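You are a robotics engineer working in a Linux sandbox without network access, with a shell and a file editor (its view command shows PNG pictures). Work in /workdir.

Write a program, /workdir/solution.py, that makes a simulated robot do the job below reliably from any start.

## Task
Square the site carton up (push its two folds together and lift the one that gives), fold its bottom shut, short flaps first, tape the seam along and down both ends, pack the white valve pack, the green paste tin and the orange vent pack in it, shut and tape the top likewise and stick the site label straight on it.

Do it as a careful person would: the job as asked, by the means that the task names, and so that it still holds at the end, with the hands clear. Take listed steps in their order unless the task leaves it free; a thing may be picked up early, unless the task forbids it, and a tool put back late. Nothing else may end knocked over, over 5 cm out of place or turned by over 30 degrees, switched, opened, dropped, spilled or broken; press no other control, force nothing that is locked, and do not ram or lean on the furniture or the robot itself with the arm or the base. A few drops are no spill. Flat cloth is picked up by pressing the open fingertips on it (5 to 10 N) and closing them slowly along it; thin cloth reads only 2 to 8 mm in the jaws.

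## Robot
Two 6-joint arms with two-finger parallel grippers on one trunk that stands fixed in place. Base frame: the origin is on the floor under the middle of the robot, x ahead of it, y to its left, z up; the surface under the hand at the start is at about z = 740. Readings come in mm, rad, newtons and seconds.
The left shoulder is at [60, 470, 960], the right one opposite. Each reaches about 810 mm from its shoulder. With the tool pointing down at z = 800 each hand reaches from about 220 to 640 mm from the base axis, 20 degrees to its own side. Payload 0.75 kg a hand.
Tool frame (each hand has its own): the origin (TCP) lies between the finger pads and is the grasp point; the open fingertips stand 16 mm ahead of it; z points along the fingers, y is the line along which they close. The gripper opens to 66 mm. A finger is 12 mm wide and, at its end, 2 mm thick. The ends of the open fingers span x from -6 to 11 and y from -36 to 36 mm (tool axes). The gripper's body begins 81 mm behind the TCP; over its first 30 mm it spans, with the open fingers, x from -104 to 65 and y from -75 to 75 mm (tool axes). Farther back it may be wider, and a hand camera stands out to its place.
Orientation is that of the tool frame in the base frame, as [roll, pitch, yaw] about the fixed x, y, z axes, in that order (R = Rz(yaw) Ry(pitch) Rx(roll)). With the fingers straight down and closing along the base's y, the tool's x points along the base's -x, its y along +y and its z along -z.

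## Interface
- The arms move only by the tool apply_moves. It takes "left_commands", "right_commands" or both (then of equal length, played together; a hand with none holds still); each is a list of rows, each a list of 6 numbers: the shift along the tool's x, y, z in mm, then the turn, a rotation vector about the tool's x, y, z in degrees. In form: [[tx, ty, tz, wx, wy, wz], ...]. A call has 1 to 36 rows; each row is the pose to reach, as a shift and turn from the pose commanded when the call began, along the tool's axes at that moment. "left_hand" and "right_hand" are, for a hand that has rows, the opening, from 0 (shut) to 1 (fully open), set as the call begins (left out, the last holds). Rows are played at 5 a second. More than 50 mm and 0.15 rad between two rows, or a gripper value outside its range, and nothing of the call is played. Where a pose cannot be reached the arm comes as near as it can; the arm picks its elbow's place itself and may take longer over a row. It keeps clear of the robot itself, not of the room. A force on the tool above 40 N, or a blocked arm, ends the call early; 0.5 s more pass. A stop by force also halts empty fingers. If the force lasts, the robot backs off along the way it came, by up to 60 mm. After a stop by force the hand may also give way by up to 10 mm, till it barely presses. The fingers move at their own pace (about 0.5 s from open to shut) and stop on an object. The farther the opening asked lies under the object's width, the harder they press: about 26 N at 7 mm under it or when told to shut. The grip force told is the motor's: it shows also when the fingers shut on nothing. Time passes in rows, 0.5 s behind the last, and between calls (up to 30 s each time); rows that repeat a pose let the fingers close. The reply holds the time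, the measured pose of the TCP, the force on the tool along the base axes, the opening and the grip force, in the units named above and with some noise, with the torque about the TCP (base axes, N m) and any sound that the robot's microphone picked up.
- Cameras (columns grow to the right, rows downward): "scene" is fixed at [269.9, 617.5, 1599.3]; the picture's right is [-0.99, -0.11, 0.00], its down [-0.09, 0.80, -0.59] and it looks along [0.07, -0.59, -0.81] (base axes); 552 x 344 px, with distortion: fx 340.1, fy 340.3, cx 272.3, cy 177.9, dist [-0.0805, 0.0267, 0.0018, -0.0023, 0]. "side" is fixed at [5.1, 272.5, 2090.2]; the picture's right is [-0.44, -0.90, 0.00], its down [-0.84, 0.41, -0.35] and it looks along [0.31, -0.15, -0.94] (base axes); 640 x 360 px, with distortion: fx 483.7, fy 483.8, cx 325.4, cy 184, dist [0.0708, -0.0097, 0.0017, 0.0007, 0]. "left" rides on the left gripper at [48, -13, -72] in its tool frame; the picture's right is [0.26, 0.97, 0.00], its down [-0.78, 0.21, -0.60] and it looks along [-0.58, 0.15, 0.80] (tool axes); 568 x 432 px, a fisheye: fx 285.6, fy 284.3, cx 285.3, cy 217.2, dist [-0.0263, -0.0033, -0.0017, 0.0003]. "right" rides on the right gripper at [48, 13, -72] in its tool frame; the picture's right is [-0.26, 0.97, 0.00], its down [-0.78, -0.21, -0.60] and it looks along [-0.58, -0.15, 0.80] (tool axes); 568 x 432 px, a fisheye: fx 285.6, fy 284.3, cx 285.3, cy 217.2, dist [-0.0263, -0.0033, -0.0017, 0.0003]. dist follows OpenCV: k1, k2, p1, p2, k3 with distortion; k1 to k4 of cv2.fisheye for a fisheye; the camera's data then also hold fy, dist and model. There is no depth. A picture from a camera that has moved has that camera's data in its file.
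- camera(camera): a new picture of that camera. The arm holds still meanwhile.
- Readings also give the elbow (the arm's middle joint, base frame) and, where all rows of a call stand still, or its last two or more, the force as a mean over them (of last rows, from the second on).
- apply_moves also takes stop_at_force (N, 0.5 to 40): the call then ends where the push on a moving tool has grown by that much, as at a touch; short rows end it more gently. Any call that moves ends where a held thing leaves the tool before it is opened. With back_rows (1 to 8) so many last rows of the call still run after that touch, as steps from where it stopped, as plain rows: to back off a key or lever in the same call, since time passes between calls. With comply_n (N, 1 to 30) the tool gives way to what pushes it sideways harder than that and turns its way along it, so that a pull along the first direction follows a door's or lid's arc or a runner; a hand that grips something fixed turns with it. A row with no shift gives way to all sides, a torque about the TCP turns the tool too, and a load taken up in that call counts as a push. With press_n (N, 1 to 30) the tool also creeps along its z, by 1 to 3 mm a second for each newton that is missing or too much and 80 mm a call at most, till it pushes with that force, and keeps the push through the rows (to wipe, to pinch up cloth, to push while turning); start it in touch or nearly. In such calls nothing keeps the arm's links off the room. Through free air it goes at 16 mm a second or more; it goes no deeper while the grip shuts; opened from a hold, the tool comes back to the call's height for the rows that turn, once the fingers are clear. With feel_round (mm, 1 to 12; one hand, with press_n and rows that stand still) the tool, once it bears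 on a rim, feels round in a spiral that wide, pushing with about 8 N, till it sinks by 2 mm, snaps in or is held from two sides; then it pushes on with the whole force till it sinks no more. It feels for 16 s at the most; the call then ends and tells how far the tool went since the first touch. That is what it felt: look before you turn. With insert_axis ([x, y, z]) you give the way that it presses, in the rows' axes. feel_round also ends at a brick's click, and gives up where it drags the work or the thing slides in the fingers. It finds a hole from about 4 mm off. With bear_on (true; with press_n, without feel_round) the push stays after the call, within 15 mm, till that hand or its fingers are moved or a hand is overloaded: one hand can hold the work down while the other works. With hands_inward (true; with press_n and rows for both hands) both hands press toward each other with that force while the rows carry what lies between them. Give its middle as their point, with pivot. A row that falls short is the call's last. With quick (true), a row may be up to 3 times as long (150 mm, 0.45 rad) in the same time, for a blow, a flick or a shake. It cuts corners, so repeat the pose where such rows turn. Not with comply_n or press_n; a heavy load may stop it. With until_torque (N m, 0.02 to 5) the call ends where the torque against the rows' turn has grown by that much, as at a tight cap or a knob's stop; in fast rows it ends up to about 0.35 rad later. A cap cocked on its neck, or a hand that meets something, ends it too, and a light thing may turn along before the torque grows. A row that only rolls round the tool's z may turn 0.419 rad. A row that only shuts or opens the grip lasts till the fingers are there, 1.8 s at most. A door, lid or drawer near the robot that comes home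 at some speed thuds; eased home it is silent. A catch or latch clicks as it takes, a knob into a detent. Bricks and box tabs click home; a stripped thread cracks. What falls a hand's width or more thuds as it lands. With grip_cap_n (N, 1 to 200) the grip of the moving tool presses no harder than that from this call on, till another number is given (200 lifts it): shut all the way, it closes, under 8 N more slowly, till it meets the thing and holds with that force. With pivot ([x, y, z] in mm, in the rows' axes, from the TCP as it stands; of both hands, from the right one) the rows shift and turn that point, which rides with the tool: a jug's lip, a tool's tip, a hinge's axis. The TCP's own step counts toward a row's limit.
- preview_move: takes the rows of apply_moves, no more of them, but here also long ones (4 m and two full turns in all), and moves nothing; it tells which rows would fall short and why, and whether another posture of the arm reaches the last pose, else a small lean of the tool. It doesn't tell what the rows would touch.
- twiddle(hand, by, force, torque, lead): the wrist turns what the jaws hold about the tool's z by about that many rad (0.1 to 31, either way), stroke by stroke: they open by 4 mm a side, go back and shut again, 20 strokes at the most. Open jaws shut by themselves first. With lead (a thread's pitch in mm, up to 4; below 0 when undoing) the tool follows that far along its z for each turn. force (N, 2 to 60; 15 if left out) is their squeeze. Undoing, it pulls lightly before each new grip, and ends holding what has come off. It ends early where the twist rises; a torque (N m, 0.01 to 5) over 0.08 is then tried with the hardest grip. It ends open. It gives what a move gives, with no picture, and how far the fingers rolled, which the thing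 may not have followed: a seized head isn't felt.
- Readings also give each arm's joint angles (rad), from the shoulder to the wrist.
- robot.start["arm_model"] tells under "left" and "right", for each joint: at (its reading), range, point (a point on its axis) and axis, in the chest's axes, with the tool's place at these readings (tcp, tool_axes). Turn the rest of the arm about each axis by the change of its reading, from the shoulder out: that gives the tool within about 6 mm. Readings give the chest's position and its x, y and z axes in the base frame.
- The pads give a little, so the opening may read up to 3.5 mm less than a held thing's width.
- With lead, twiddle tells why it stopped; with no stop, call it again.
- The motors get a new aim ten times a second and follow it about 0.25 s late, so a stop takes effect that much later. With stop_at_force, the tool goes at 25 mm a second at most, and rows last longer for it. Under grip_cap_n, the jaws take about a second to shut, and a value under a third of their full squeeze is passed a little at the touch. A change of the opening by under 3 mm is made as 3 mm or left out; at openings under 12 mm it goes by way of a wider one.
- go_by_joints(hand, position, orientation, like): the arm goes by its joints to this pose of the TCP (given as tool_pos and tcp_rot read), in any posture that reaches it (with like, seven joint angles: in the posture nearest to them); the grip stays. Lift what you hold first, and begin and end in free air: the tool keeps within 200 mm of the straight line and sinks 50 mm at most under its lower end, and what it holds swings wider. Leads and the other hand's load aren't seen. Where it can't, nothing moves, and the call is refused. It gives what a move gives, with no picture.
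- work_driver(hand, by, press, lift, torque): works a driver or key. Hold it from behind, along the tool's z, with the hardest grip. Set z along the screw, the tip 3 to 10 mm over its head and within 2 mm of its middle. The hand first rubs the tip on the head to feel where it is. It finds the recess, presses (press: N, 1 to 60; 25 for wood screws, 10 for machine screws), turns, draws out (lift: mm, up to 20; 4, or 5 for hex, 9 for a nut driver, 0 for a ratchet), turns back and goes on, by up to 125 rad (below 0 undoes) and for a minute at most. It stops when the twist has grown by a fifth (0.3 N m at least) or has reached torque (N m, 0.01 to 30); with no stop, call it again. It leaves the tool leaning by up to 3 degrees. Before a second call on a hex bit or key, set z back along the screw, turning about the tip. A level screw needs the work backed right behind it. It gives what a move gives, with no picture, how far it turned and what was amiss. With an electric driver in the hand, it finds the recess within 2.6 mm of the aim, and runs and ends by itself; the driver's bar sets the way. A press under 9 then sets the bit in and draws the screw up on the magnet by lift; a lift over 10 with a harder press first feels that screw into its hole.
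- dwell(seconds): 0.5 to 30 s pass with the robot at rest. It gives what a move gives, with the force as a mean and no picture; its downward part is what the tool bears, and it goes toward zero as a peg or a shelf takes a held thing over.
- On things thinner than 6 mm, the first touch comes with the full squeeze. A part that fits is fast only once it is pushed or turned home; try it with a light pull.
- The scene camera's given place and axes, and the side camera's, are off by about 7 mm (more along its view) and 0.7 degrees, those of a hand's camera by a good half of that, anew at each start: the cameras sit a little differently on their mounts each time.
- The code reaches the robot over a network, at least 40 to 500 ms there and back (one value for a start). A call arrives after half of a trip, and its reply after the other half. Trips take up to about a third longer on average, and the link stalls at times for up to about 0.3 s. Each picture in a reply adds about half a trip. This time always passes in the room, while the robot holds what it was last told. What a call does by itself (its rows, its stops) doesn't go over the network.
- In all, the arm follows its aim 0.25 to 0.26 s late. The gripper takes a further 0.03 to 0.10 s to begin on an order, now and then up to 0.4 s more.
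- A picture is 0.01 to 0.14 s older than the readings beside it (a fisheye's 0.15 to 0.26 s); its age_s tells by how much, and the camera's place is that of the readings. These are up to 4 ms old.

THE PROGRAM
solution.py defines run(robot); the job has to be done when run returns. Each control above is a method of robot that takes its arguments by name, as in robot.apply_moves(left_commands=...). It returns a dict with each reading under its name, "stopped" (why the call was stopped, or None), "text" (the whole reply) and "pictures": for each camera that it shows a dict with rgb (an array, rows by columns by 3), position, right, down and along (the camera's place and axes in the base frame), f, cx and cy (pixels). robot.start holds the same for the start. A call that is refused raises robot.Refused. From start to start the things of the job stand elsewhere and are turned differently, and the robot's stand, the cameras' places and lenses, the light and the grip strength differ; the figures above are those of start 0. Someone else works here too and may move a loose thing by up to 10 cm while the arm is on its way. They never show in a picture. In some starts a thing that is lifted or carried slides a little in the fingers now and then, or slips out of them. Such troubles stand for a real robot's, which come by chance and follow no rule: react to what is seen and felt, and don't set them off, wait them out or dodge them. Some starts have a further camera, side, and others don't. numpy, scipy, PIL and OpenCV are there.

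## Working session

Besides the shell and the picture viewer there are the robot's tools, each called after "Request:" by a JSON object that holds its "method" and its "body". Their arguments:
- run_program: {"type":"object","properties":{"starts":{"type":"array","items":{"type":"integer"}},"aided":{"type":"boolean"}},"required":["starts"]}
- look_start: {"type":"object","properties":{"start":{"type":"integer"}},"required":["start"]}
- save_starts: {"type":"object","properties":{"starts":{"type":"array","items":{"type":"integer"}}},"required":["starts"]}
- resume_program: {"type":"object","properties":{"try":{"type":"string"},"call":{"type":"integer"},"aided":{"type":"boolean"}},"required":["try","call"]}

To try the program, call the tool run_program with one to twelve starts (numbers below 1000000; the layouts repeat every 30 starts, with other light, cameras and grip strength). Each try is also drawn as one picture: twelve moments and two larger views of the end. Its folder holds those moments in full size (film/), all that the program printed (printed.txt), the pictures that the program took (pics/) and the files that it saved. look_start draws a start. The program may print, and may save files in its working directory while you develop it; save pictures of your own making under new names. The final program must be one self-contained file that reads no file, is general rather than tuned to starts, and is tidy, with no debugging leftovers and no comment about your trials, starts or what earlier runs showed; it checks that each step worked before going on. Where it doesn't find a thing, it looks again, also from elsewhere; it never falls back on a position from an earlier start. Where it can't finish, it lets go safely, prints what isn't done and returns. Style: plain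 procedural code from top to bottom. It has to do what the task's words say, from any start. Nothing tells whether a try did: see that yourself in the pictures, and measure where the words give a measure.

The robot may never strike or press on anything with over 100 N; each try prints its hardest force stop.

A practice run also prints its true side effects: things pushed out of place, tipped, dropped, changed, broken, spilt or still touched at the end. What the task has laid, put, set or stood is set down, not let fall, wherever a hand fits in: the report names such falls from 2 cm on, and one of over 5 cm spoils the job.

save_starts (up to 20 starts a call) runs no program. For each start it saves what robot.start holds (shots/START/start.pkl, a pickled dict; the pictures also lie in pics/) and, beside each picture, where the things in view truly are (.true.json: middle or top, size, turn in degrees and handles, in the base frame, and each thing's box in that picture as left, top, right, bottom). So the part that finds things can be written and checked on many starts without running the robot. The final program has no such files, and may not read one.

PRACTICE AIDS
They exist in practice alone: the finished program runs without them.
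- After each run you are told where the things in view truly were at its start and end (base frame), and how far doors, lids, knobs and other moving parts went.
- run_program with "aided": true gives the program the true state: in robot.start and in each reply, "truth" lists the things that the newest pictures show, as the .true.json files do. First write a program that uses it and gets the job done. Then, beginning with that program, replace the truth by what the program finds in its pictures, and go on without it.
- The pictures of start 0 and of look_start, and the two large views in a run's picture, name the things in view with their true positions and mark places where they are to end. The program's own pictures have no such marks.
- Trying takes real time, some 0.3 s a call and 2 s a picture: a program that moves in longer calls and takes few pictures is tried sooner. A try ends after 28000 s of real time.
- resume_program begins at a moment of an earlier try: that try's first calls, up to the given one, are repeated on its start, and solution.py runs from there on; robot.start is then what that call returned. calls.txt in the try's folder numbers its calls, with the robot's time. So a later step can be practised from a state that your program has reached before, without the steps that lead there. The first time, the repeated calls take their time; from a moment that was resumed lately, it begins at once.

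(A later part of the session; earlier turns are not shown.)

```bash
cd /workdir && cat src/b_room.py
```

```text
# ---------------------------------------------------------------- keeping clear

def lattice(xs, ys, zs, radius):
    return np.array([[x, y, z, radius] for x in xs for y in ys for z in zs], float)


FINGER = np.vstack([lattice(np.array([-1, 0, 1]) * wide + (z + 64) / 24, [r, thick - r], [z], r)
                    for z, wide, thick, r in ((14, 4, 2, 1), (4, 6, 6, 2), (-8, 9, 10, 3), (-20, 11, 14, 4),
                                              (-34, 14, 21, 5), (-48, 18, 26, 6), (-64, 18, 26, 6))])
HAND = np.vstack([lattice([-11, 11], np.linspace(-64, 64, 9), [-86], 11),
                  lattice([30, 52], [-22, 0, 22], [-80], 14),
                  lattice([-46, -65, -84, -103], [-11, 11], [-107, -125], 11),
                  lattice([0], [0], np.linspace(-125, -205, 5), 38)])


def grip_balls(width):
    """The gripper as balls (x, y, z, radius) in the tool frame."""
    finger = FINGER + [0, width / 2, 0, 0]
    return np.vstack([finger, finger * [1, -1, 1, 1], HAND])


def moved(T, balls):
    return np.column_stack([at(T, balls[:, :3]), balls[:, 3]])


def arm_balls(hand, q, width=None, laden=True):
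    upper, fore, _, T = links(hand, q)
    held = [moved(T, S["held"][hand])] if laden and S["held"][hand] is not None else []
    return np.vstack([moved(T, grip_balls(opening(hand) if width is None else width)),
                      moved(fore, lattice([0], [0], np.linspace(0, 280, 8), 38)),
                      moved(upper, lattice([0], [0], [180, 240, 290], 45))] + held)


def block(T, size, centre=(0, 0, 0)):
    return inv(T @ pose(centre)), np.asarray(size, float) / 2


def room(skip=()):
    return [b for name, blocks in S["room"].items() if name not in skip for b in blocks]


def distances(balls, blocks):
    """For each of some blocks, the least distance to some balls."""
    back, half = np.array([b[0] for b in blocks]), np.array([b[1] for b in blocks])
    d = np.abs(balls[:, :3] @ back[:, :3, :3].transpose(0, 2, 1) + back[:, None, :3, 3]) - half[:, None]
    return (np.linalg.norm(np.maximum(d, 0), axis=2) + np.minimum(d.max(2), 0) - balls[:, 3]).min(1)


def distance(balls, blocks):
    return distances(balls, blocks).min() if blocks else 999.0


def apart(a, b):
    d2 = (a[:, :3] ** 2).sum(1)[:, None] + (b[:, :3] ** 2).sum(1) - 2 * a[:, :3] @ b[:, :3].T
    return (np.sqrt(np.maximum(d2, 0)) - a[:, 3:] - b[:, 3]).min()


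def other(hand):
    return "left" if hand == "right" else "right"


def ease(q):
    """Degrees to the nearest joint limit or stretched joint, where the wrist's counts as well."""
    return leeway(q) if q is None else min(leeway(q), np.degrees(q[4]) - 8)


def margin(hand, poses, skip=(), width=None, beside=None, extra=()):
    """How well an arm can take a run of poses: the least of its clearance (mm) and three times its ease.

    It is to keep clear of the room, of some extra blocks and of the balls beside it."""
    path = [inverse(hand, T) for T in poses]
    least = 3 * min(ease(q) for q in path)
    if least < 0:
        return least - 50
    if len(path) > 1 and np.abs(np.diff(path, axis=0)).max() > 1.7:
        return -50.0
    blocks = room(skip) + list(extra)
    for q in path:
        balls = arm_balls(hand, q, width)
        least = min(least, distance(balls, blocks), 999 if beside is None else apart(balls, beside))
    return least


def choose(rate, options, enough=20.0):
    """The first option that is rated well enough, or else the best one; with its rating."""
    best = (-9999.0, None)
    for option in options:
        best = max(best, (rate(*option), option), key=lambda b: b[0])
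        if best[0] >= enough:
            break
    return best


LEVERS = np.array([600, 600, 500, 250, 300, 150])  # mm by which the hand moves for each joint's turn by 1 rad


def route(hand, goal, keep=25.0):
    """Corners of a way in joint angles that keeps clear of the room and the other arm.

    Only toward its ends does it come closer, and only to what is close there."""
    start, blocks, partner = S["aim"][hand], room(), arm_balls(other(hand), S["aim"][other(hand)])

    def free(q):
        balls = arm_balls(hand, q)
        return np.r_[distances(balls, blocks), apart(balls, partner) - 10]

    ends = [(q, free(q) - 2) for q in (start, goal)]

    def passable(a, b):
        count = int(np.abs(b - a) @ LEVERS / 25) + 2
        way = np.linspace(a, b, count)
        for q in way[np.argsort(np.arange(count) * 0.618 % 1)]:
            allowed = np.minimum(*(there + 40 * np.abs(q - end).max() for end, there in ends))
            if (free(q) < np.minimum(keep, allowed)).any():
                return False
        return True

    if passable(start, goal):
        return [start, goal]
    chance = np.random.default_rng(S["mishaps"])
    middles = start + np.outer(chance.uniform(0.2, 0.8, 500), goal - start)
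    for middle, detour in zip(middles, np.linspace(30, 330, 500)):
        q = middle + detour * unit(chance.normal(0, 1, 6)) / LEVERS
        if ease(q) > 2 and free(q).min() > keep and passable(start, q) and passable(q, goal):
            return [start, q, goal]
    trees = [[[start]], [[goal]]]
    for k in range(900):
        mine, theirs = trees[k % 2], trees[1 - k % 2]
        way = mine[chance.integers(len(mine))]
        lift = np.array([0, -0.5, -0.2, 0, 0, 0]) * chance.random()
        q = way[-1] + (theirs[0][0] - way[-1]) * chance.random() * 0.5 + lift + chance.normal(0, 0.08 + k / 2500, 6)
        if ease(q) < 2 or not passable(way[-1], q):
            continue
        mine.append(way + [q])
        for rest in sorted(theirs, key=lambda w: np.abs(w[-1] - q).sum())[:2]:
            if passable(q, rest[-1]):
                corners = mine[-1] + rest[::-1] if k % 2 == 0 else rest + mine[-1][::-1]
                short = [0]
                while short[-1] < len(corners) - 1:
                    i = short[-1]
                    short.append(next(j for j in range(len(corners) - 1, i, -1)
                                      if j == i + 1 or passable(corners[i], corners[j])))
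                return [corners[i] for i in short]
    if keep > 10:
        return route(hand, goal, keep / 2)
    raise Trouble(f"no clear way was found for the {hand} arm")


def make_way(hand, poses):
    """Park the other arm, if it is idle and would be in the way at some poses."""
    idle = other(hand)
    if opening(idle) > 60 and not S["push"][idle].any():
        beside = arm_balls(idle, S["aim"][idle])
        if min(apart(arm_balls(hand, q), beside) for q in solved(hand, poses)) < 45:
            travel(idle, PARKED)


def travel(hand, goal, speed=200, then=(), width=None):
    """Take an arm through free air to joint angles, or to a tool pose from which it then goes on through others.

    The fingers close to a given width on the way, but open to it only at the end."""
    if goal.shape == (4, 4):
        make_way(hand, [goal, *then])
        goal = reached(hand, goal)
    wider = width is not None and width > opening(hand) + 3
    for q in route(hand, goal)[1:]:
        swing({hand: q}, speed, grip=None if width is None or wider else {hand: width})
    if wider:
        set_grip(hand, width)


def backed(T, by):
    return T @ pose([0, 0, -by])


def withdraw(hand, back=0.0, rise=0.0, speed=70):
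    """Draw a hand back along its fingers and then lift it, as far as its joints allow."""
    T = tool(hand)
    way = [backed(T, d) for d in np.arange(5, back + 1, 5)]
    way += [shifted(backed(T, back), d * Z) for d in np.arange(5, rise + 1, 5)]
    way = [W for W in way if leeway(inverse(hand, W)) > 1]
    if way:
        follow({hand: way}, speed)


def furnish(edge):
    """The fixed things: the bench from its front edge on, and the robot's own stand."""
    S["room"]["bench"] = [block(pose([edge + 400, 0, BENCH - 100]), [800, 2400, 200])]
    S["room"]["stand"] = [block(pose([-10, 0, 735]), [400, 1300, 200])]
```

```bash
cd /workdir && sed -n 135,241p src/k_fold.py; cat src/z_run.py
```

```text
    Wherever the roller has come to bear on a face, that face is from then on reckoned to lie where it was felt."""
    for stop in np.array(stops, float):
        K, way = S["seam"], []
        for x, z, pitch, *push in np.linspace(S.get("roller", stop), stop, 5)[1:]:
            G, push = gun_on(K, x, z, pitch), K[:3, [0, 2]] @ push
            T = G @ S["in hand"][2]
            weight, centre = S["load"][R]
            twist = (np.cross(at(G, ROLLER) - T[:3, 3], push) + np.cross(T[:3, :3] @ centre, weight * Z)) @ G[:3, 2] / 1000
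            give = np.sign(twist) * np.interp(abs(twist), [0, 0.54, 0.86, 1.12, 1.4], [0, 0.4, 2, 5, 8])
            way.append(turned(T, T[:3, 3], give * G[:3, 2]))
        follow({R: way}, speed, push={R: push})
        S["roller"] = stop
        check_hold()
        if not push.any():
            settle(R, way[-1], 3)
        elif np.linalg.norm(push) > 2:
            off = at(tool(R) @ inv(way[-1]) @ G, ROLLER) - at(G, ROLLER)
            felt = K[:3, 3] + (off @ unit(push)) * unit(push) - 0.5 * (off @ K[:3, 1]) * K[:3, 1]
            S["seam"] = S["carton"]["K"] @ pose(np.clip(at(inv(S["carton"]["K"]), felt), [-16, -8, -8], [16, 8, 8]))


def tape_seam(newtons):
    """Run the gun up the far wall, along the seam and down the near wall, while the left hand holds the carton."""
    K, x, z = S["carton"]["K"], LENGTH / 2 + 12.5, HEIGHT / 2 + 12.5
    for _ in range(3):
        take_gun()
        (pitch,) = plan_stroke(K)[1]
        travel(R, gun_on(K, x + 30, 20, pitch) @ S["in hand"][2], speed=120)
        if see_held_gun():
            break
        lay_gun(around(S["gun rest"]))
    else:
        raise Trouble("the tape gun slides in the fingers")
    bear({L: -15 * Z})
    S["seam"] = K
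    S.pop("roller", None)
    slack = opening(R)
    roll([(x + 15, -12, pitch, 0, 0)], 50)
    roll([(x + 3, -12, pitch, 0, 0)] + [(x, -12, pitch, -newtons, 0)] * 2, 15)
    far = max(5.2, newtons - max(0, opening(R) - slack - 1.5))  # less, where the gun pries the jaws apart
    roll([(x, -10, pitch, -far, 0), (x, 18, pitch, -far, 0), (x, z - 20, pitch, -far, 0)])
    S["seam"] = K
    roll([(x + 2, z - 17, pitch, -0.1, 0), (x + 2, z + 5, pitch - 4, -0.1, 0), (x - 21, z + 5, pitch - 7, 0, 0)])
    roll([(x - 23, z, pitch - 7, 0, -8)] * 2, 15)
    roll([(x - 45, z, pitch - 10, 0, -9), (50, z, pitch / 2 + 26, 0, -9.5), (13, z, 62, 0, -9.5)])
    bear({L: 0 * Z})
    follow({L: [shifted(tool(L), 15 * Z - 20 * K[:3, 0])]}, 60)
    along, *hold = plan_side_hold(K)[1]
    press_down(L, on_top(K, along, 55, *hold), 15, 20)
    roll([(-26, z, 56, 0, -9.5), (-66, z, 50, 0, -9), (-106, z, 32, 0, -7.7)])
    S["seam"] = K
    roll([(-108, z + 3, 32, 0, -0.1), (-x - 5, z + 3, 30, 0, -0.1), (-x - 4, z - 26, 30, 0, 0)])
    roll([(-x, z - 26, 30, newtons, 0)] * 3, 15)
    roll([(-x, 15, 29, newtons, 0), (-x, -9, 28, newtons, 0), (-x, -9, 28, 0.1, 0), (-x - 30, 0, 28, 0, 0)])
    ease_off(L, 40)
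    withdraw(R, 0, 60)
    travel(L, PARKED, width=66)
    withdraw(R, 0, 55)


def tape_along(views, start, way, across, length):
    """The length of a band on the carton that differs in colour from the card on both sides of it."""
    points = grid(start + way - 48 * across, 2 * way, 2 * across, int(length / 2), 49)
    contrasts = []
    for view in views:
        both, inside = sampled(view, points, np.dstack([tones(view), uncovered(view)]))
        hidden = np.dstack([~inside | (both[..., 3] < 0.9)] * 3)
        shades = np.ma.masked_array(cv2.blur(both[..., :3], (3, 1)) * [1, 1, 0.35], hidden)
        sides = np.ma.array([np.ma.median(shades[:8], 0), np.ma.median(shades[41:], 0)]).mean(0)
        contrasts.append(np.ma.sqrt(((np.ma.median(shades[17:32], 0) - sides) ** 2).sum(1)))
    return length * (np.ma.array(contrasts).mean(0) > 0.055).mean()


def tape_laid():
    """Look at both ends of the carton. True if the tape runs along the whole seam and well down both walls."""
    K, views = S["carton"]["K"], {}
    for hand, end in SIDE.items():
        options = product((38, 48, 60), (0, -25, 25, -45), (290, 350), (0, -45, 45, -90, 90))
        views[end] = first_sight(hand, (
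            aimed(hand, at(K, [end * LENGTH / 2, 0, 35]),
                  away * K[:3, :3] @ turn((aside + 90 + 90 * end) * Z) @ turn(slope * Y) @ X, roll)
            for slope, aside, away, roll in options))
    box, share = fit_carton(S["carton"], views[1] + views[-1], 20)
    K = note_carton(box)["K"]
    seam = 10 + tape_along(views[1] + views[-1], at(K, [5 - LENGTH / 2, 0, HEIGHT / 2]), K[:3, 0], K[:3, 1], LENGTH - 10)
    ends = [tape_along(seen, at(K, [end * LENGTH / 2, 0, HEIGHT / 2]), -Z, K[:3, 1], 50)
            for end, seen in views.items() if seen]
    print(f"Tape: {seam:.0f} mm along the seam, and down the ends", " and ".join(f"{length:.0f} mm" for length in ends))
    return share > 0.5 and seam > LENGTH - 5 and min(ends, default=0) > 43


def tape_shut(end, over):
    """Tape the folded end till the tape is seen to be all there; flaps that have sprung up are folded down again."""
    presses = S.setdefault(end, [6.2, 7.2, 5.5])  # newtons against the walls, for each strip still to be tried
    if len(presses) < 3 and tape_laid():
        return
    while presses:
        if not S["push"][L].any():
            shut_end(over, anew=True)
        tape_seam(presses[0])
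        del presses[0]
        lay_gun(around(S["gun rest"]))
        if tape_laid():
            return
    if min(see_carton(S["carton"], others=[folded(S["carton"], back=45, front=45)])["upper"]) < 80:
        raise Trouble("the tape does not hold the flaps down")
    S["doubts"].append(f"the tape on the {end} was not seen along the whole seam and down both ends")


# ---------------------------------------------------------------- the job

def put_gun_back():
    if "tape gun" in S["fallen"] or np.abs(gap(S["at"]["tape gun"], S["gun home"])).max() > 20:
        take_gun()
        lay_gun(around(S["gun home"]))


def park():
    for hand in SIDE:
        travel(hand, PARKED, width=66)


STEPS = (("look the bench over", take_stock),
         ("make room", prepare_squaring),
         ("square the carton up", square_up),
         ("stand it up", stand_up),
         ("fold its bottom shut", lambda: shut_end(138)),
         ("tape the bottom", lambda: tape_shut("bottom", 138)),
         ("turn it over", turn_over),
         *((f"pack the {name}", lambda name=name: pack(name)) for name in GOODS),
         ("fold its top shut", lambda: shut_end(130)),
         ("tape the top", lambda: tape_shut("top", 130)),
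         ("stick the label on", stick_label),
         ("put the tape gun back", put_gun_back),
         ("clear the hands", park))


def lift_clear(hand):
    """Take a hand away from what it touches: straight up out of the carton, or else back along its fingers."""
    T = tool(hand)
    inside = "carton" in S and (np.abs(at(inv(S["carton"]["K"]) @ T, TIP)) < [105, 70, 50]).all()
    withdraw(hand, *((0, 170) if inside else (70, 60)), 50)


def let_go():
    """After a mishap: stop pushing, put down what is still held, and take both hands clear."""
    if any(S["push"][hand].any() for hand in SIDE):
        bear({hand: 0 * Z for hand in SIDE})
    take_readings(S["robot"].dwell(seconds=1.5))
    for hand in SIDE:
        trust_reading(hand)
    holder, name, taken = S.get("in hand", (None, None, None))
    if holder and opening(holder) < 12:
        del S["in hand"]
        S["at"][name] = placed(*(tool(holder) @ inv(taken))[:2, 3], 0)
        S["fallen"].add(name)
        holder = None
    for hand in SIDE:
        if hand != holder:
            carry(hand)
            set_grip(hand, min(66, opening(hand) + 24), grip_cap_n=200)
            if np.abs(joints(hand) - PARKED).max() > 0.1:
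                lift_clear(hand)
    if holder:
        withdraw(holder, 0, 170 if name in GOODS and "carton" in S else 40)
        if name in GOODS:
            travel(holder, shifted(S["at"][name] @ taken, 30 * Z), speed=130)
            set_down(S["at"][name])
        else:
            lay_gun(around(S["at"][name]))
    park()


def gather():
    """Find again what has slipped out of a hand. A gun that cannot be laid right is left, so that other steps can go on."""
    for name in sorted(S["fallen"] & set(GOODS)):
        if "carton" in S and see_carton(S["carton"]) and seen_inside(name):
            S["packed"].add(name)
        else:
            search(name)
        S["fallen"].remove(name)
    if "tape gun" in S["fallen"] and S.setdefault("gun tries", 0) < 3:
        S["gun tries"] += 1
        recover_gun()
        S["gun tries"] = 0


def attempt(step):
    """Do a step; after a mishap, free the hands and begin it anew from what is then seen."""
    for S["mishaps"] in range(6):
        try:
            gather()
            return step()
        except (Trouble, S["robot"].Refused) as trouble:
            print("Mishap:", trouble)
            for _ in range(3):
                try:
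                    let_go()
                    break
                except (Trouble, S["robot"].Refused) as further:
                    print("While letting go:", further)
    raise Trouble("too many mishaps")


def run(robot):
    begin(robot)
    for k, (name, step) in enumerate(STEPS):
        try:
            attempt(step)
        except Trouble:
            print("Not done:", "; ".join(name for name, _ in STEPS[k:]))
            return
    print("Not done for certain: " + "; ".join(S["doubts"]) if S["doubts"] else "The carton is packed, taped and labelled.")
```

```bash
cd /workdir && cat tools/tr.py; python3 tools/tr.py runs/096_start67 gun 278 290; python3 tools/tr.py runs/096_start67 gun 496 510; sed -n 495,506p runs/096_start67/trace.txt | cut -c1-220; echo; python3 tools/tr.py runs/096_start62 gun 722 732; sed -n 722,729p runs/096_start62/trace.txt | cut -c1-220; echo;  python3 tools/tr.py runs/096_start77 gun 356 366; sed -n 356,363p runs/096_start77/trace.txt | cut -c1-220
```

```text
"""tr.py TRY name first last: the truth of a thing over some calls"""
import sys,pickle
tr,name,a,b=sys.argv[1:5]
for c in range(int(a),int(b)+1):
    k,r=pickle.load(open(f'/workdir/runs/{tr}/replies/{c}.pkl','rb'))
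    if k=='camera':
        for t in r.get('truth') or []:
            if name in t['name']: print(c,t['name'],t['centre'],t['yaw'],'tilt',t.get('tilt'))
495 apply_ withdraw:185  L6 [408. -90. 969.] F[ 2. -2. -5.] w19.9 
496 apply_ withdraw:185  R7 [ 128.    7. 1036.] F[-1.  4. -9.] w23.8 
497 apply_ travel:169  L20 [ 349.  537. 1103.] F[6. 1. 3.] w19.9 
498 apply_ travel:171  L3 [ 349.  537. 1103.] F[5. 1. 4.] w65.9 
499 apply_ withdraw:185  R6 [ 126.   10. 1090.] F[-1.  4. -8.] w23.8 heard: snap
500 apply_ travel:169  R24 [ 216. -284. 1463.] F[-0.  1. -8.] w21.8 
501 apply_ travel:169  R20 [ 465. -360. 1163.] F[-1.  0. -1.] w21.8 
502 apply_ travel:169  R19 [ 445. -657. 1002.] F[-1.  0. -0.] w0.0 heard: thud
503 camera attempt:91 scene 
504 dwell let_go:42  heard: thud
505 apply_ let_go:54  L3 [ 349.  537. 1103.] F[4. 1. 4.] w65.9 
506 apply_ let_go:54  R3 [ 445. -657. 1002.] F[-0.  0.  0.] w24.2 

722 apply_ travel:169  L22 [ 347.  534. 1102.] F[6. 1. 4.] w20.1 
723 apply_ travel:171  L3 [ 346.  534. 1102.] F[6. 1. 4.] w65.7 
724 apply_ withdraw:185  R6 [ 183.   35. 1020.] F[  0.   2. -10.] w22.8 heard: snap
725 apply_ travel:169  R11 [ 283.  -30. 1127.] F[ 0.  3. -8.] w22.4 
726 apply_ travel:169  R35 [ 566. -543. 1143.] F[ 9. -4. -2.] w21.7 
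727 apply_ travel:169  R17 [ 488. -680.  862.] F[ 0. -2. -1.] w0.0 heard: thud
728 camera attempt:91 scene 
729 dwell let_go:42  

356 apply_ travel:171  L3 [ 352.  525. 1097.] F[5. 1. 1.] w66.1 
357 apply_ withdraw:185  R6 [ 143.   -1. 1104.] F[ 0.  2. -8.] w23.1 heard: snap
358 apply_ travel:169  R11 [ 239.  -83. 1165.] F[-0.  4. -6.] w23.1 
359 apply_ travel:169  R9 [ 298. -145. 1158.] F[3. 8. 1.] w22.0 
360 apply_ travel:169  R31 [ 511. -494. 1119.] F[-0.  0. -1.] w21.7 
361 apply_ travel:169  R17 [ 494. -579.  974.] F[ 0.  0. -0.] w0.0 heard: thud
362 camera attempt:91 scene 
363 dwell let_go:42  Traceback (most recent call last):
  File "/workdir/tools/tr.py", line 5, in <module>
    k,r=pickle.load(open(f'/workdir/runs/{tr}/replies/{c}.pkl','rb'))
                    ~~~~^^^^^^^^^^^^^^^^^^^^^^^^^^^^^^^^^^^^^^^^^^^^
FileNotFoundError: [Errno 2] No such file or directory: '/workdir/runs/runs/096_start67/replies/278.pkl'
Traceback (most recent call last):
  File "/workdir/tools/tr.py", line 5, in <module>
    k,r=pickle.load(open(f'/workdir/runs/{tr}/replies/{c}.pkl','rb'))
                    ~~~~^^^^^^^^^^^^^^^^^^^^^^^^^^^^^^^^^^^^^^^^^^^^
FileNotFoundError: [Errno 2] No such file or directory: '/workdir/runs/runs/096_start67/replies/496.pkl'
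Traceback (most recent call last):
  File "/workdir/tools/tr.py", line 5, in <module>
    k,r=pickle.load(open(f'/workdir/runs/{tr}/replies/{c}.pkl','rb'))
                    ~~~~^^^^^^^^^^^^^^^^^^^^^^^^^^^^^^^^^^^^^^^^^^^^
FileNotFoundError: [Errno 2] No such file or directory: '/workdir/runs/runs/096_start62/replies/722.pkl'
Traceback (most recent call last):
  File "/workdir/tools/tr.py", line 5, in <module>
    k,r=pickle.load(open(f'/workdir/runs/{tr}/replies/{c}.pkl','rb'))
                    ~~~~^^^^^^^^^^^^^^^^^^^^^^^^^^^^^^^^^^^^^^^^^^^^
FileNotFoundError: [Errno 2] No such file or directory: '/workdir/runs/runs/096_start77/replies/356.pkl'
```

```bash
cd /workdir && python3 tools/tr.py 096_start67 gun 1 505 | awk 'NR%4==1' | head -30; python3 tools/tr.py 096_start67 gun 503 506; echo; python3 tools/tr.py 096_start62 gun 727 732;  echo;  python3 tools/tr.py 096_start77 gun 360 368; grep -n "def on_bench" -A12 src/*.py; ls runs/096_start67 runs/096_start67/film
```

```text
4 blue tape gun [454.0, -466.0, 769.0] 23.0 tilt 0
16 blue tape gun [454.0, -466.0, 769.0] 23.0 tilt 0
29 blue tape gun [454.0, -466.0, 769.0] 23.0 tilt 0
48 blue tape gun [454.0, -466.0, 769.0] 23.0 tilt 0
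74 blue tape gun [454.0, -466.0, 769.0] 23.0 tilt 0
131 blue tape gun [449.0, -623.0, 769.0] 14.0 tilt 0
296 blue tape gun [501.0, -632.0, 769.0] 39.0 tilt 0
354 blue tape gun [501.0, -632.0, 769.0] 39.0 tilt 0
424 blue tape gun [444.0, -622.0, 769.0] 14.0 tilt 0

728 blue tape gun [558.0, -695.0, 769.0] -12.0 tilt 0

362 blue tape gun [611.0, -654.0, 769.0] -10.0 tilt 0
src/i_goods.py:8:def on_bench(balls, inset):
src/i_goods.py-9-    from_front, from_left = balls[:, 0] - S["edge"], S["left edge"] - balls[:, 1]
src/i_goods.py-10-    return min(from_front.min(), from_left.min(), BENCH_LENGTH - from_left.max()) > inset
src/i_goods.py-11-
src/i_goods.py-12-
src/i_goods.py-13-def good_balls(name, T):
src/i_goods.py-14-    return outline(shape(name, T)[:1], 20)
src/i_goods.py-15-
src/i_goods.py-16-
src/i_goods.py-17-def spread_for(name):
src/i_goods.py-18-    return min(66, size_of(name)[1] + 17)
src/i_goods.py-19-
src/i_goods.py-20-
runs/096_start67:
calls.txt
film
film.png
fit1024.pkl
fit1037.pkl
fit1055.pkl
fit1066.pkl
fit1091.pkl
fit1103.pkl
fit1121.pkl
fit1132.pkl
fit1157.pkl
fit1170.pkl
fit1188.pkl
fit1199.pkl
fit1224.pkl
fit1237.pkl
fit1255.pkl
fit1266.pkl
fit1291.pkl
fit1302.pkl
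fit1320.pkl
fit1331.pkl
fit135.pkl
fit152.pkl
fit162.pkl
fit181.pkl
fit203.pkl
fit222.pkl
fit238.pkl
fit257.pkl
fit268.pkl
fit308.pkl
fit318.pkl
fit337.pkl
fit348.pkl
fit428.pkl
fit434.pkl
fit684.pkl
fit710.pkl
fit716.pkl
fit732.pkl
fit786.pkl
fit836.pkl
fit891.pkl
fit908.pkl
fit930.pkl
fit949.pkl
fit969.pkl
fit988.pkl
fit999.pkl
log.txt
pics
printed.txt
replies
solution.py
trace.txt

runs/096_start67/film:
00_0s.png
01_75s.png
02_158s.png
03_316s.png
04_595s.png
05_917s.png
06_1133s.png
07_1440s.png
08_1968s.png
09_2308s.png
10_2543s.png
11_2685s.png
```

```bash
cd /workdir && cat src/g_plans.py
```

```text
# ---------------------------------------------------------------- planning

CARTON = ("carton", "flat carton")
MOVABLE = CARTON + GOODS


def clearance(box, skip=CARTON):
    """How far a carton would be from the other things."""
    return distance(outline(carton_parts(box)), room(("bench", "stand", *skip)))


UNDER_WALL = ((50, 100), (38, 78), (26, 55), (20, 28), (14, 3), (1, 1.5))  # (back, rise) past a wall that leans over


def plan_stop(B, skip=CARTON, tilts=(35,), way=((14, 55), (14, 28), (14, 0), (0, 0))):
    """How the left hand can back the carton's fold: it may come close to its joints' limits, but not to the feeder."""
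    def rate(*option):
        poses = [stop_finger(B, *option, *step) for step in way]
        return margin(L, poses, ("bench", *skip), 0, extra=[(back, half + 6) for back, half in S["room"]["feeder"]]) + 9

    return choose(rate, product(tilts, (0, -12, 12, -22), (1, -1)))


def rate_fork(B, skip=CARTON):
    return margin(R, [fold_push(B, 2, 34)] + [fold_fork(B, a) for a in (25, 50, 90, 135)], ("bench", *skip), 24) + 7


def raising(box, K):
    """The carton's poses from lying to standing at K. It lands backward, which rights it if it hangs askew."""
    return [shifted(between(box["K"], K, t), rise * Z - ahead * K[:3, 1]) for t, rise, ahead in
            ((0, 25, 0), (0.25, 60, 15), (0.5, 65, 40), (0.75, 70, 65), (1, 65, 85), (1, 28, 50), (1, 8, 17), (1, 0, 0))]


def onto_flap(box, side, *grip):
    """The right hand's way onto an upper flap, leaning a little while the fingers have room for that."""
    pitch = -1 if side == BACK and box["K"][2, 2] > 0.5 else 1
    return [deep_pinch(box, side, *grip, short, pitch * lean) for short, lean in ((108, 20), (68, 16), (38, 7), (-2, 0))]


def raising_way(box, K, nearer, *grip):
    """The right hand's ways onto the lying carton, with it to K or nearer than that, and off it."""
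    K = shifted(K, nearer * np.array([-0.4, -0.9, 0]))
    entry = onto_flap(box, BACK, *grip)
    return entry, [W @ inv(box["K"]) @ entry[-1] for W in raising(box, K)], onto_flap(carton(K), BACK, *grip)[-2::-1]


def plan_raising(box, K, skip=CARTON):
    return choose(lambda *o: margin(R, sum(raising_way(box, K, *o), []), skip, 36),
                  product((0, 30, 60), (0, 30, -30), (10, 0, 20), (1,)))


def plan_pinch(box, skip=CARTON):
    return choose(lambda *o: margin(L, [backed(end_pinch(box, 0, *o), 55)]
                                    + [end_pinch(box, a, *o) for a in (0, 66)], skip, 30),
                  product((20, 12, 28), (-1, 1)))


def plan_near_hold(K, skip=CARTON):
    return choose(lambda *o: margin(L, [on_top(K, -70, 0, 0, *o)], skip, 36), product((45, 55, 65), (1, -1)))


def stroke(pitch):
    """The roller's way along the seam, from the far wall to the near one: x, z and the gun's pitch."""
    x, z = LENGTH / 2 + 12.5, HEIGHT / 2 + 12.5
    return [(x + 15, -12, pitch), (x, z - 14, pitch), (x - 12.5, z, pitch - 7), (13, z, 62), (-66, z, 50), (-106, z, 32),
            (-x, z - 17, 30), (-x - 25, -12, 28)]


def plan_stroke(K, skip=CARTON):
    def rate(pitch):
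        guns = [gun_on(K, *step) for step in stroke(pitch)]
        return min(margin(R, [G @ GUN_GRIP for G in guns], (*skip, "tape gun"), 22),
                   distance(np.vstack([moved(G, GUN_BALLS) for G in guns]), room((*skip, "tape gun"))))

    return choose(rate, product((92, 84, 76)))


def plan_side_hold(K, skip=CARTON):
    guns = [gun_on(K, *step) for step in stroke(92)[3:]]
    passing = np.vstack([moved(G, GUN_BALLS) for G in guns] + [moved(G @ GUN_GRIP, grip_balls(22)) for G in guns])
    return choose(lambda x, *o: margin(L, [on_top(K, x, 55, *o)], skip, 20, passing) + 5,
                  product((0, -25), (-70, -55, -45), (55, 65), (-1, 1)))


def rate_work(K, skip=CARTON):
    """How well the carton's upper end can be folded and taped at a place; the rating stops at the first bad step."""
    box = carton(K)
    steps = (lambda: margin(R, [finger_on(box, side, angle, tilt, 4) for side in (FAR, NEAR)
                                for angle, tilt in ((0, 0), (58, 58), (135, 0))] + [wedge(box, 90)], skip, 34),
             lambda: clearance(carton(K, lower=OPEN if K[2, 3] > BENCH + HEIGHT else SHUT), skip) - 15,
             lambda: plan_pinch(box, skip)[0], lambda: plan_near_hold(K, skip)[0],
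             lambda: plan_stroke(K, skip)[0], lambda: plan_side_hold(K, skip)[0])
    return worst(steps)


def worst(steps):
    least = 999.0
    for step in steps:
        least = min(least, step())
        if least < 0:
            break
    return least


def work_places(height):
    """Places for the standing carton, the handiest first."""
    x = max(395, S["edge"] + 125)
    places = product(np.arange(max(365, S["edge"] + 95), 480, 15), range(-230, -100, 15), (-36, -30, -42))
    return [(placed(*p, BENCH + height),)
            for p in sorted(places, key=lambda p: np.hypot(1.5 * (p[0] - x), p[1] + 160) + 3 * abs(p[2] + 35))]


def front_wall(F):
    return F @ pose(-75 * X)


def flat_balls(F):
    return outline(shape("flat carton", F))


def hardest_squeeze(B):
    return min(22, strength(L, stop_finger(B, 35, 0, 1), B[:3, 0]), strength(R, fold_push(B, 11), B[:3, 0]))


def rate_flat(F, K, skip=CARTON):
    """How well the flat carton can be squared at a place and stood up at K."""
    B = front_wall(F)
    return worst((lambda: 15 + at(F, lattice([-186, 186], [-51], [0], 0)[:, :3])[:, 0].min() - S["edge"],
                  lambda: 4 * (hardest_squeeze(B) - 14),
                  lambda: distance(flat_balls(F), room(("bench", "stand", *skip))), lambda: clearance(lying(B, 135), skip),
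                  lambda: plan_stop(B, skip)[0], lambda: rate_fork(B, skip),
                  lambda: min(clearance(carton(W), skip) for W in raising(lying(B, 90), K)[1:6]),
                  lambda: plan_raising(lying(B, 90), K, skip)[0]))


def clear_slide(F, G, skip):
    things = room(("bench", "stand", *skip))
    keep = min(12.0, distance(flat_balls(F), things) - 2)
    return distance(np.vstack([flat_balls(between(F, G, t)) for t in (0.2, 0.4, 0.6, 0.8, 1)]), things) >= keep


def slides(F, nearest=385):
    """Places to slide the flat carton to, the nearest first."""
    shifts = sorted(product(range(-210, 211, 15), repeat=2), key=lambda d: np.hypot(*d))
    return [(shifted(F, [*d, 0]),) for d in shifts if nearest < F[0, 3] + d[0] < 540 and -330 < F[1, 3] + d[1] < -40]


def plan_flat(F, K, skip):
    """A place to square the flat carton at without turning it."""
    return choose(lambda G: rate_flat(G, K, skip) - np.linalg.norm(G - F) / 50 if clear_slide(F, G, skip) else -99.0,
                  slides(F), 15)


def on_flat(F, hand, along, tilt, heading):
    """Open fingertips on the flat carton; the tool points along a heading, tilted from upright."""
    way = np.array([cosd(heading), sind(heading), 0])
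    return tip_at(at(F, [along, 0, 9 + 5 * sind(tilt)]), axes(way * sind(tilt) - Z * cosd(tilt), x=-way))


def plan_press(hand, places, alongs):
    """Poses for a hand that stays on one spot of the flat carton through some places."""
    def way(along, tilt):
        heading = np.degrees(np.arctan2(*(at(places[-1], along * X) - SHOULDER[hand][:3, 3])[1::-1]))
        return [on_flat(F, hand, along, tilt, heading) for F in places]

    rating, option = choose(lambda *o: margin(hand, way(*o), ("bench", *CARTON), 66),
                            ((along, tilt) for tilt in (0, 15, 30) for along in alongs), 12)
    return rating, way(*option)


def turning(F, by):
    return [turned(F, F[:3, 3], by * t * Z) for t in np.linspace(0, 1, 5)]


def plan_turn(F, by, skip):
    """A place where both hands can turn the flat carton."""
    def rate(G):
        return worst((lambda: distance(np.vstack([flat_balls(W) for W in turning(G, by)]), room(("bench", "stand", *skip))),
                      lambda: 99 if clear_slide(F, G, skip) else -99,
                      lambda: plan_press(L, turning(G, by), (-120, -150))[0],
                      lambda: plan_press(R, turning(G, by), (100,))[0]))

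    return choose(rate, slides(F, S["edge"] + 70), 12)


DIAGONAL = unit([LENGTH, -WIDTH, 0])


def flipping(K, spin, x, y):
    """The carton's poses as it is lifted, rolled over about its diagonal above (x, y) and set down there."""
    high = placed(np.clip(x, 390, 425), y, yaw_of(K) + spin, 985)
    rolls = [turned(high, at(high, -20 * Z), a * high[:3, :3] @ DIAGONAL) for a in (0, 45, 90, 135, 180)]
    down = pose([x, y, BENCH + HEIGHT / 2], rolls[-1][:3, :3])
    return [K, shifted(K, 40 * Z)] + rolls + [shifted(down, 45 * Z), down]


def plan_edge(hand, poses, skip=CARTON):
    """A hand's way onto an edge of the carton, along with it and off it; it rolls on the edge as the carton turns over."""
    def way(tilt, sense, skew):
        held = [on_edge(K, SIDE[hand], tilt * share, sense, skew) for K, share in zip(poses, shares)]
        return [backed(held[0], 50)] + held + [backed(held[-1], 50)]

    shares = [1] * len(poses) if poses[-1][2, 2] > 0 else (1, 1, 0.7, 0.35, 0, -0.35, -0.7, -1, -1)
    rating, option = choose(lambda *o: margin(hand, way(*o), skip, 66), product((35, 25), (-1, 1), (0, -12, 12)))
    return rating, way(*option)


def shifting(K, goal):
    return [K] + [shifted(between(K, goal, t), 6 * Z) for t in (0, 0.33, 0.67, 1)] + [goal]


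def upright(K):
    """The same carton's frame with z up and x pointing away from the robot's left."""
    K = K @ spun(180 * X) if K[2, 2] < 0 else K
    return K @ spun(180 * Z) if abs(wrap(yaw_of(K) + 45)) > 90 else K


def plan_flip(K, skip=CARTON):
    def rate(*option):
        poses = flipping(K, *option)
        return worst((lambda: min(clearance(carton(W, SHUT), skip) for W in poses[1:]) - 5,
                      lambda: plan_edge(R, poses, skip)[0], lambda: plan_edge(L, poses, skip)[0],
                      lambda: plan_shift(carton(upright(poses[-1])), placed(*K[:2, 3], -36, BENCH + HEIGHT / 2), skip)[0]))

    options = product((-10, 0, -20, 10), max(400, S["edge"] + 95) + np.array([0, -15, 15]), (-130, -100, -160, -190))
    return choose(rate, sorted(options, key=lambda o: abs(o[0] + 10) + abs(o[2] + 130) / 3))


def plan_shift(box, K, skip=CARTON):
    """The right hand's ways onto a long flap, with the standing carton to K, and off it."""
    def way(side, *grip):
        entry = onto_flap(box, side, *grip)
        carrying = [W @ inv(box["K"]) @ entry[-1] for W in shifting(box["K"], K)[1:]]
        return entry, carrying, onto_flap(dict(box, K=K), side, *grip)[-2::-1]

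    def rate(side, *grip):
        return margin(R, sum(way(side, *grip), []), skip, 36) if abs(box["upper"][side]) < 17 else -99.0

    rating, option = choose(rate, product((FRONT, BACK), (0,), (10, 0), (1, -1)))
    return rating, way(*option)


def peeling(skew):
    """The left hand's way to the label on the feeder and off with it."""
    return [S["at"]["feeder"] @ pose(d) @ label_grip(skew) for d in ([-40, 0, 75], [0, 0, 75], [-40, 0, 81], [-45, 0, 165])]


def plan_label(K, skip=CARTON):
    shut = as_blocks(carton_parts(carton(K, SHUT, SHUT)))
    return choose(lambda skew: min(margin(L, peeling(skew), (*skip, "feeder"), 24, extra=shut),
                                   margin(L, [laying(K, *step, skew) for step in ((-28, 60), (-44, 6), (-100, 30))],
                                          skip, 7)),
                  product((0, 14, -14, 28, -28)))


def plan_packing(skip):
    """A place for packing, far enough to the right for both hands to reach the bench beside it."""
    def rate(K):
        return min(clearance(carton(K, lower=SHUT), skip) - 10,
                   *(margin(R, stowing(K, name)[0], skip, 50) for name in GOODS))

    places = product((-275, -260, -245, -230), max(455, S["edge"] + 130) + np.array([0, 20, -20]), (-55, -65, -45))
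    return choose(rate, [(placed(x, y, yaw, BENCH + HEIGHT / 2),) for y, x, yaw in places])[1][0]


def plan_work(height, skip):
    return choose(lambda K: worst((lambda: rate_work(K, skip), lambda: plan_label(K, skip)[0] if height < HEIGHT else 99)),
                  work_places(height))[1][0]
```

View /workdir/runs/096_start67/film.png

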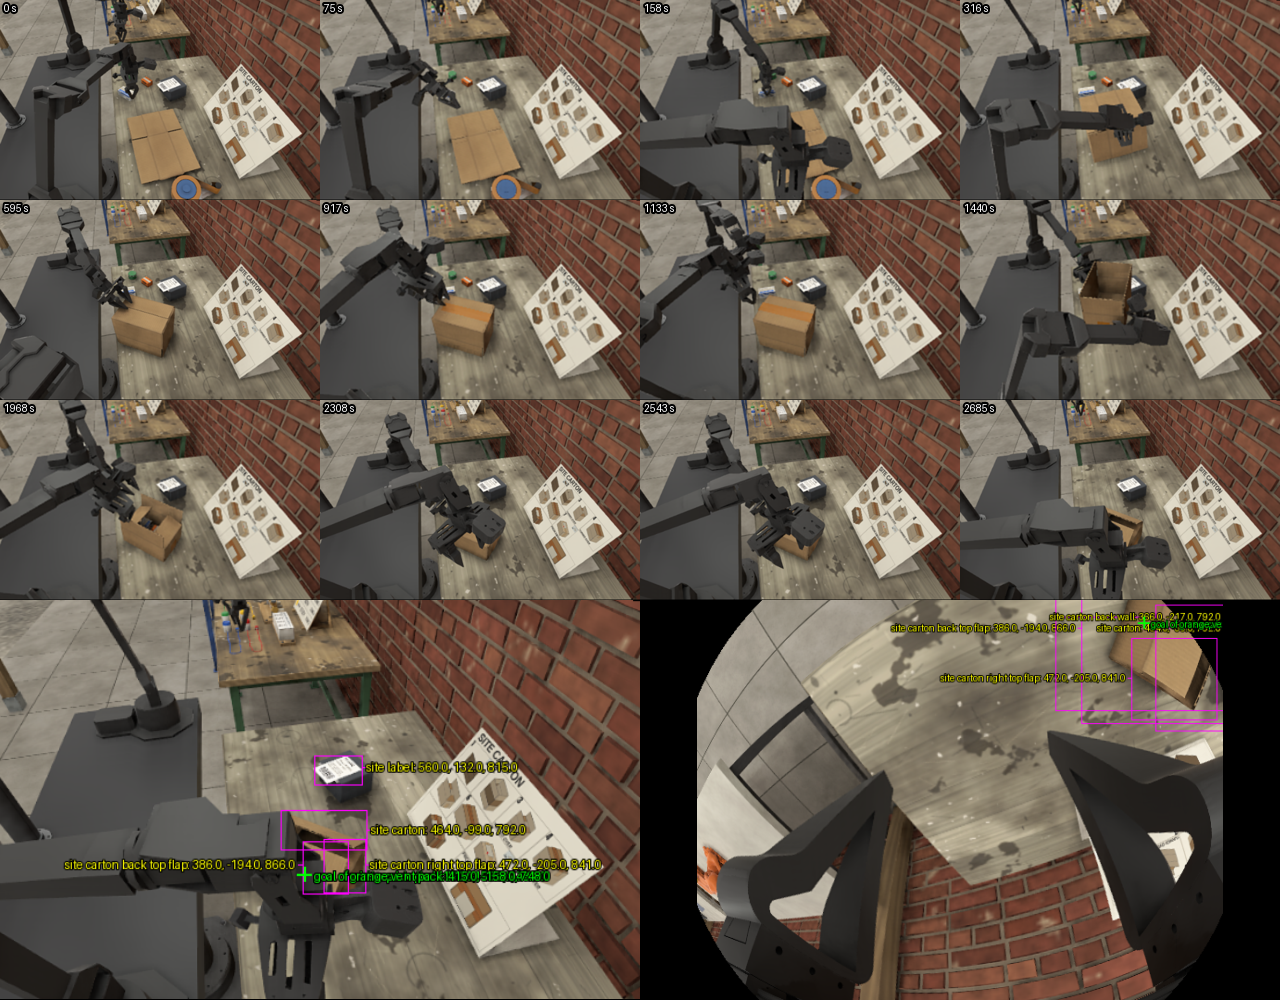

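```bash
cd /workdir && sed -n 1,200p src/i_goods.py
```

```text
# ---------------------------------------------------------------- handling the goods and the gun

BENCH_LENGTH = 1300.0


def on_bench(balls, inset):
    from_front, from_left = balls[:, 0] - S["edge"], S["left edge"] - balls[:, 1]
    return min(from_front.min(), from_left.min(), BENCH_LENGTH - from_left.max()) > inset


def good_balls(name, T):
    return outline(shape(name, T)[:1], 20)


def spread_for(name):
    return min(66, size_of(name)[1] + 17)


def rate_grip(hand, name, T, grip):
    """How well a hand takes a good that stands at T."""
    return margin(hand, [backed(T @ grip, 60), T @ grip, shifted(T @ grip, 30 * Z)], ("bench", name), spread_for(name))


def grips_for(name, T, tightest=3):
    """The hands and grips that can take a good at T; awkward ones only if no plain one has room."""
    slide, rated = {"valve pack": 22, "paste tin": 6, "vent pack": 9}[name], []
    for depth, roll, along in product((15, 11), (0, 10, -10), (0, slide, -slide)):
        for lean, hand, heading in product((0, 24, 12, 36, 48), (L, R), headings(name)):
            grip = good_grip(name, heading, lean, along, roll, depth)
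            rated.append((rate_grip(hand, name, T, grip) - abs(roll) / 3 + (depth - 15) / 2, hand, grip))
        if sum(rating > 12 for rating, hand, _ in rated if hand == L) > 3:
            break
    least = max(min(12, max(rating for rating, hand, _ in rated if hand == L) - 4), tightest)
    return sum(([(hand, grip) for rating, h, grip in rated if h == hand and rating > least][:12] for hand in SIDE), [])


def take_good(hand, name, grip):
    """Pick a good up, where it has just been seen. Returns the tool's pose in its frame."""
    travel(hand, backed(S["at"][name] @ grip, 60), width=spread_for(name))
    if not still_there(name, hand):
        raise Trouble(f"the {name} is no longer where it was")
    T = S["at"][name] @ grip
    follow({hand: [backed(T, 25), T]}, 50)
    settle(hand, T, 3)
    if np.abs(set_grip(hand, 0, 8, grip_cap_n=10) + 1 - np.array(size_of(name)[1:])).min() > 5:
        raise Trouble(f"the {name} was not caught squarely")
    taken = inv(S["at"][name]) @ tool(hand)
    taken = taken @ pose((inv(taken) @ grip)[1, 3] * Y)
    del S["room"][name]
    carry(hand, good_balls(name, inv(taken)), 1.0)
    S["in hand"] = (hand, name, taken)
    follow({hand: [shifted(T, 30 * Z)]}, 50)
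    return taken


def check_hold():
    hand, name, _ = S["in hand"]
    if opening(hand) < 12:
        raise Trouble(f"the {name} has slipped out of the fingers")


def release():
    """Open the hand that holds a thing, which is then where the hand has brought it."""
    hand, name, taken = S.pop("in hand")
    T = tool(hand) @ inv(taken)
    set_grip(hand, 54 if name == "tape gun" else spread_for(name), grip_cap_n=200)
    carry(hand)
    note(name, placed(*T[:2, 3], yaw_of(T)))


def set_down(place):
    """Lower the thing in the hand onto the bench, and lift the hand off."""
    hand, _, taken = S["in hand"]
    T = place @ taken
    check_hold()
    follow({hand: [shifted(T, 8 * Z)]}, 50)
    if (tool(hand) - T)[2, 3] < 14:
        follow({hand: [shifted(T, -1 * Z)]}, 20, push={hand: -1.5 * Z})
    release()
    follow({hand: [shifted(T, 65 * Z)]}, 70)
    set_grip(hand, 66, 1)


def move_good(name, suits, tightest=3):
    """Take a good to the nearest free place that suits. False if no hand can do so at present."""
    T, things = S["at"][name], room(("bench", "stand", name))
    grips = grips_for(name, T, tightest)
    spots = sorted(product(np.arange(S["edge"] + 40, 620, 20), range(-120, 560, 20)),
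                   key=lambda p: np.hypot(*(p - T[:2, 3])))
    for (x, y), spin in product(spots, (0, 25, -25, 50, -50, 75, -75, 100, -100, 125, -125)) if grips else ():
        place = placed(x, y, yaw_of(T) + spin)
        balls = good_balls(name, place)
        if on_bench(balls, 10) and distance(balls, things) > 30 and suits(place):
            rating, (hand, grip) = choose(lambda hand, grip: rate_grip(hand, name, place, grip), grips, 10)
            if rating >= 10:
                travel(hand, shifted(place @ take_good(hand, name, grip), 30 * Z), speed=130)
                set_down(place)
                return True
    return False


def plan_shove(name, point, way, by):
    """A hand and its poses to push a thing some mm along a way with shut fingers, from a point on its side on."""
    def poses(heading, lean, spin):
        start = tip_at(point - 24 * way, turn(heading * Z) @ axes([sind(lean), 0, -cosd(lean)], x=-X) @ turn(spin * Z))
        return [backed(start, 70), start, shifted(start, (by + 18) * way), shifted(start, by * way)]

    def rate(hand, *option):
        return worst((lambda: margin(hand, poses(*option)[:2], ("bench",), 0),
                      lambda: margin(hand, poses(*option)[1:], ("bench", name), 0)))

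    rating, (hand, *option) = choose(rate, product(SIDE, range(-90, 91, 30), (20, 35, 48), (0, 90, -90)), 7)
    return rating, hand, poses(*option)


def shove(name, hand, poses):
    travel(hand, poses[0], then=poses, width=0)
    settle(hand, poses[0])
    follow({hand: poses[1:]}, 30)
    note(name, shifted(S["at"][name], (poses[-1] - poses[1])[:3, 3]))
    withdraw(hand, 70, 40)
    set_grip(hand, 66, 1)


def shove_good(name):
    """Push a good that stands too tight to be gripped out into the open. False if that cannot be done."""
    T, things = S["at"][name], room(("bench", "stand", name))
    keep = min(4, distance(good_balls(name, T), things) - 3)
    for by, side in product((30, 55, 80, 110), range(0, 360, 30 if is_round(name) else 90)):
        way = T[:3, :3] @ turn(side * Z) @ X
        places = [shifted(T, d * way) for d in np.linspace(0, by, 7)]
        swept = np.vstack([good_balls(name, place) for place in places])
        if on_bench(swept, 0) and distance(swept, things) > keep:
            rating, *plan = plan_shove(name, T[:3, 3] - size_of(name)[side // 90 % 2] / 2 * way + 12 * Z, way, by)
            if rating > 2 and any(rate_grip(hand, name, places[-1], grip) > 10
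                                  for hand, grip in grips_for(name, places[-1])):
                shove(name, *plan)
                return True
    return False


def make_room(zones):
    """Move the goods and the gun out of some blocks. Returns the goods that have to stay in them."""
    def clear(name, T, by):
        return distance(good_balls(name, T), zones) > by

    for _ in range(9):
        blocking = [name for name in GOODS if not clear(name, S["at"][name], 0)]
        for name in blocking:
            see(name)
            if clear(name, S["at"][name], 0) or move_good(name, lambda T: clear(name, T, 15)):
                break
        else:
            if not any(shove_good(name) for name in blocking if not grips_for(name, S["at"][name])):
                break
    G = S["at"]["tape gun"]
    if distance(moved(G, GUN_BALLS), zones) < 0 or rate_gun(G, GUN_GRIP) < 10:
        take_gun()
        places = product(np.arange(S["edge"] + 130, 600, 25), range(-720, -440, 25), (15, 25, 5))
        places = sorted(places, key=lambda p: np.hypot(*(p[:2] - G[:2, 3])) + abs(p[2] - 15))
        lay_gun([placed(*p) for p in places], lambda T: min(distance(moved(T, GUN_BALLS), zones) + 5, rate_gun(T, GUN_GRIP)))
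    return set(blocking)


def rate_gun(G, grip):
    return margin(R, [shifted(G @ grip, rise * Z) for rise in (0, 70)], ("bench", "tape gun"), 54)


def askew(skew):
    G = S["at"]["tape gun"]
    return turned(G, at(G, GUN_GRIP[:3, 3]), skew * Z)


def plan_gun():
    return choose(lambda slant, skew: rate_gun(askew(skew), gun_grip(slant)), product((45, 39, 33), (0, 5, -5, 9, -9)), 8)


def by_the_tail(G, sense, lean, stride, unlean):
    """The hand's way from the end of the lying gun's handle up to where the gun hangs, a stride nearer to its nose."""
    foot = placed(*at(G, [-115, -18, 29])[:2], yaw_of(G))
    arc = [(share * stride, z, lean) for share, z in ((0, 23), (0, 110), (0, 193), (0.37, 240), (0.82, 272), (1, 325))]
    return [foot @ pose([x, 0, z], axes([sind(a), 0, -cosd(a)], y=sense * np.sign(G[2, 2]) * Y))
            for x, z, a in arc + [(stride, 325, lean - unlean)]]


def dangling(A, B, laps):
    """The hand's way between two poses with the gun hanging from it: the line of its jaws stays level."""
    spin = wrap(yaw_of(B @ spun(90 * Z)) - yaw_of(A @ spun(90 * Z))) + 360 * laps
    poses = [between(A, turned(B, B[:3, 3], -spin * Z), t) for t in np.linspace(0, 1, 9)]
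    return [turned(T, T[:3, 3], spin * k / 8 * Z) for k, T in enumerate(poses)]


def plan_trailing(G):
    """A hand and its ways to lift the gun by the tail, carry it and trail it down, if possible where it can be taken."""
    things, skip = room(("bench", "stand", "tape gun")), ("bench", "tape gun")

    def ways(hand, T, sense, strides, unlean):
        options = [by_the_tail(T, sense, *manner, unlean) for manner in product((0, 15, -15, 30, -30, 42, -42), strides)]
```

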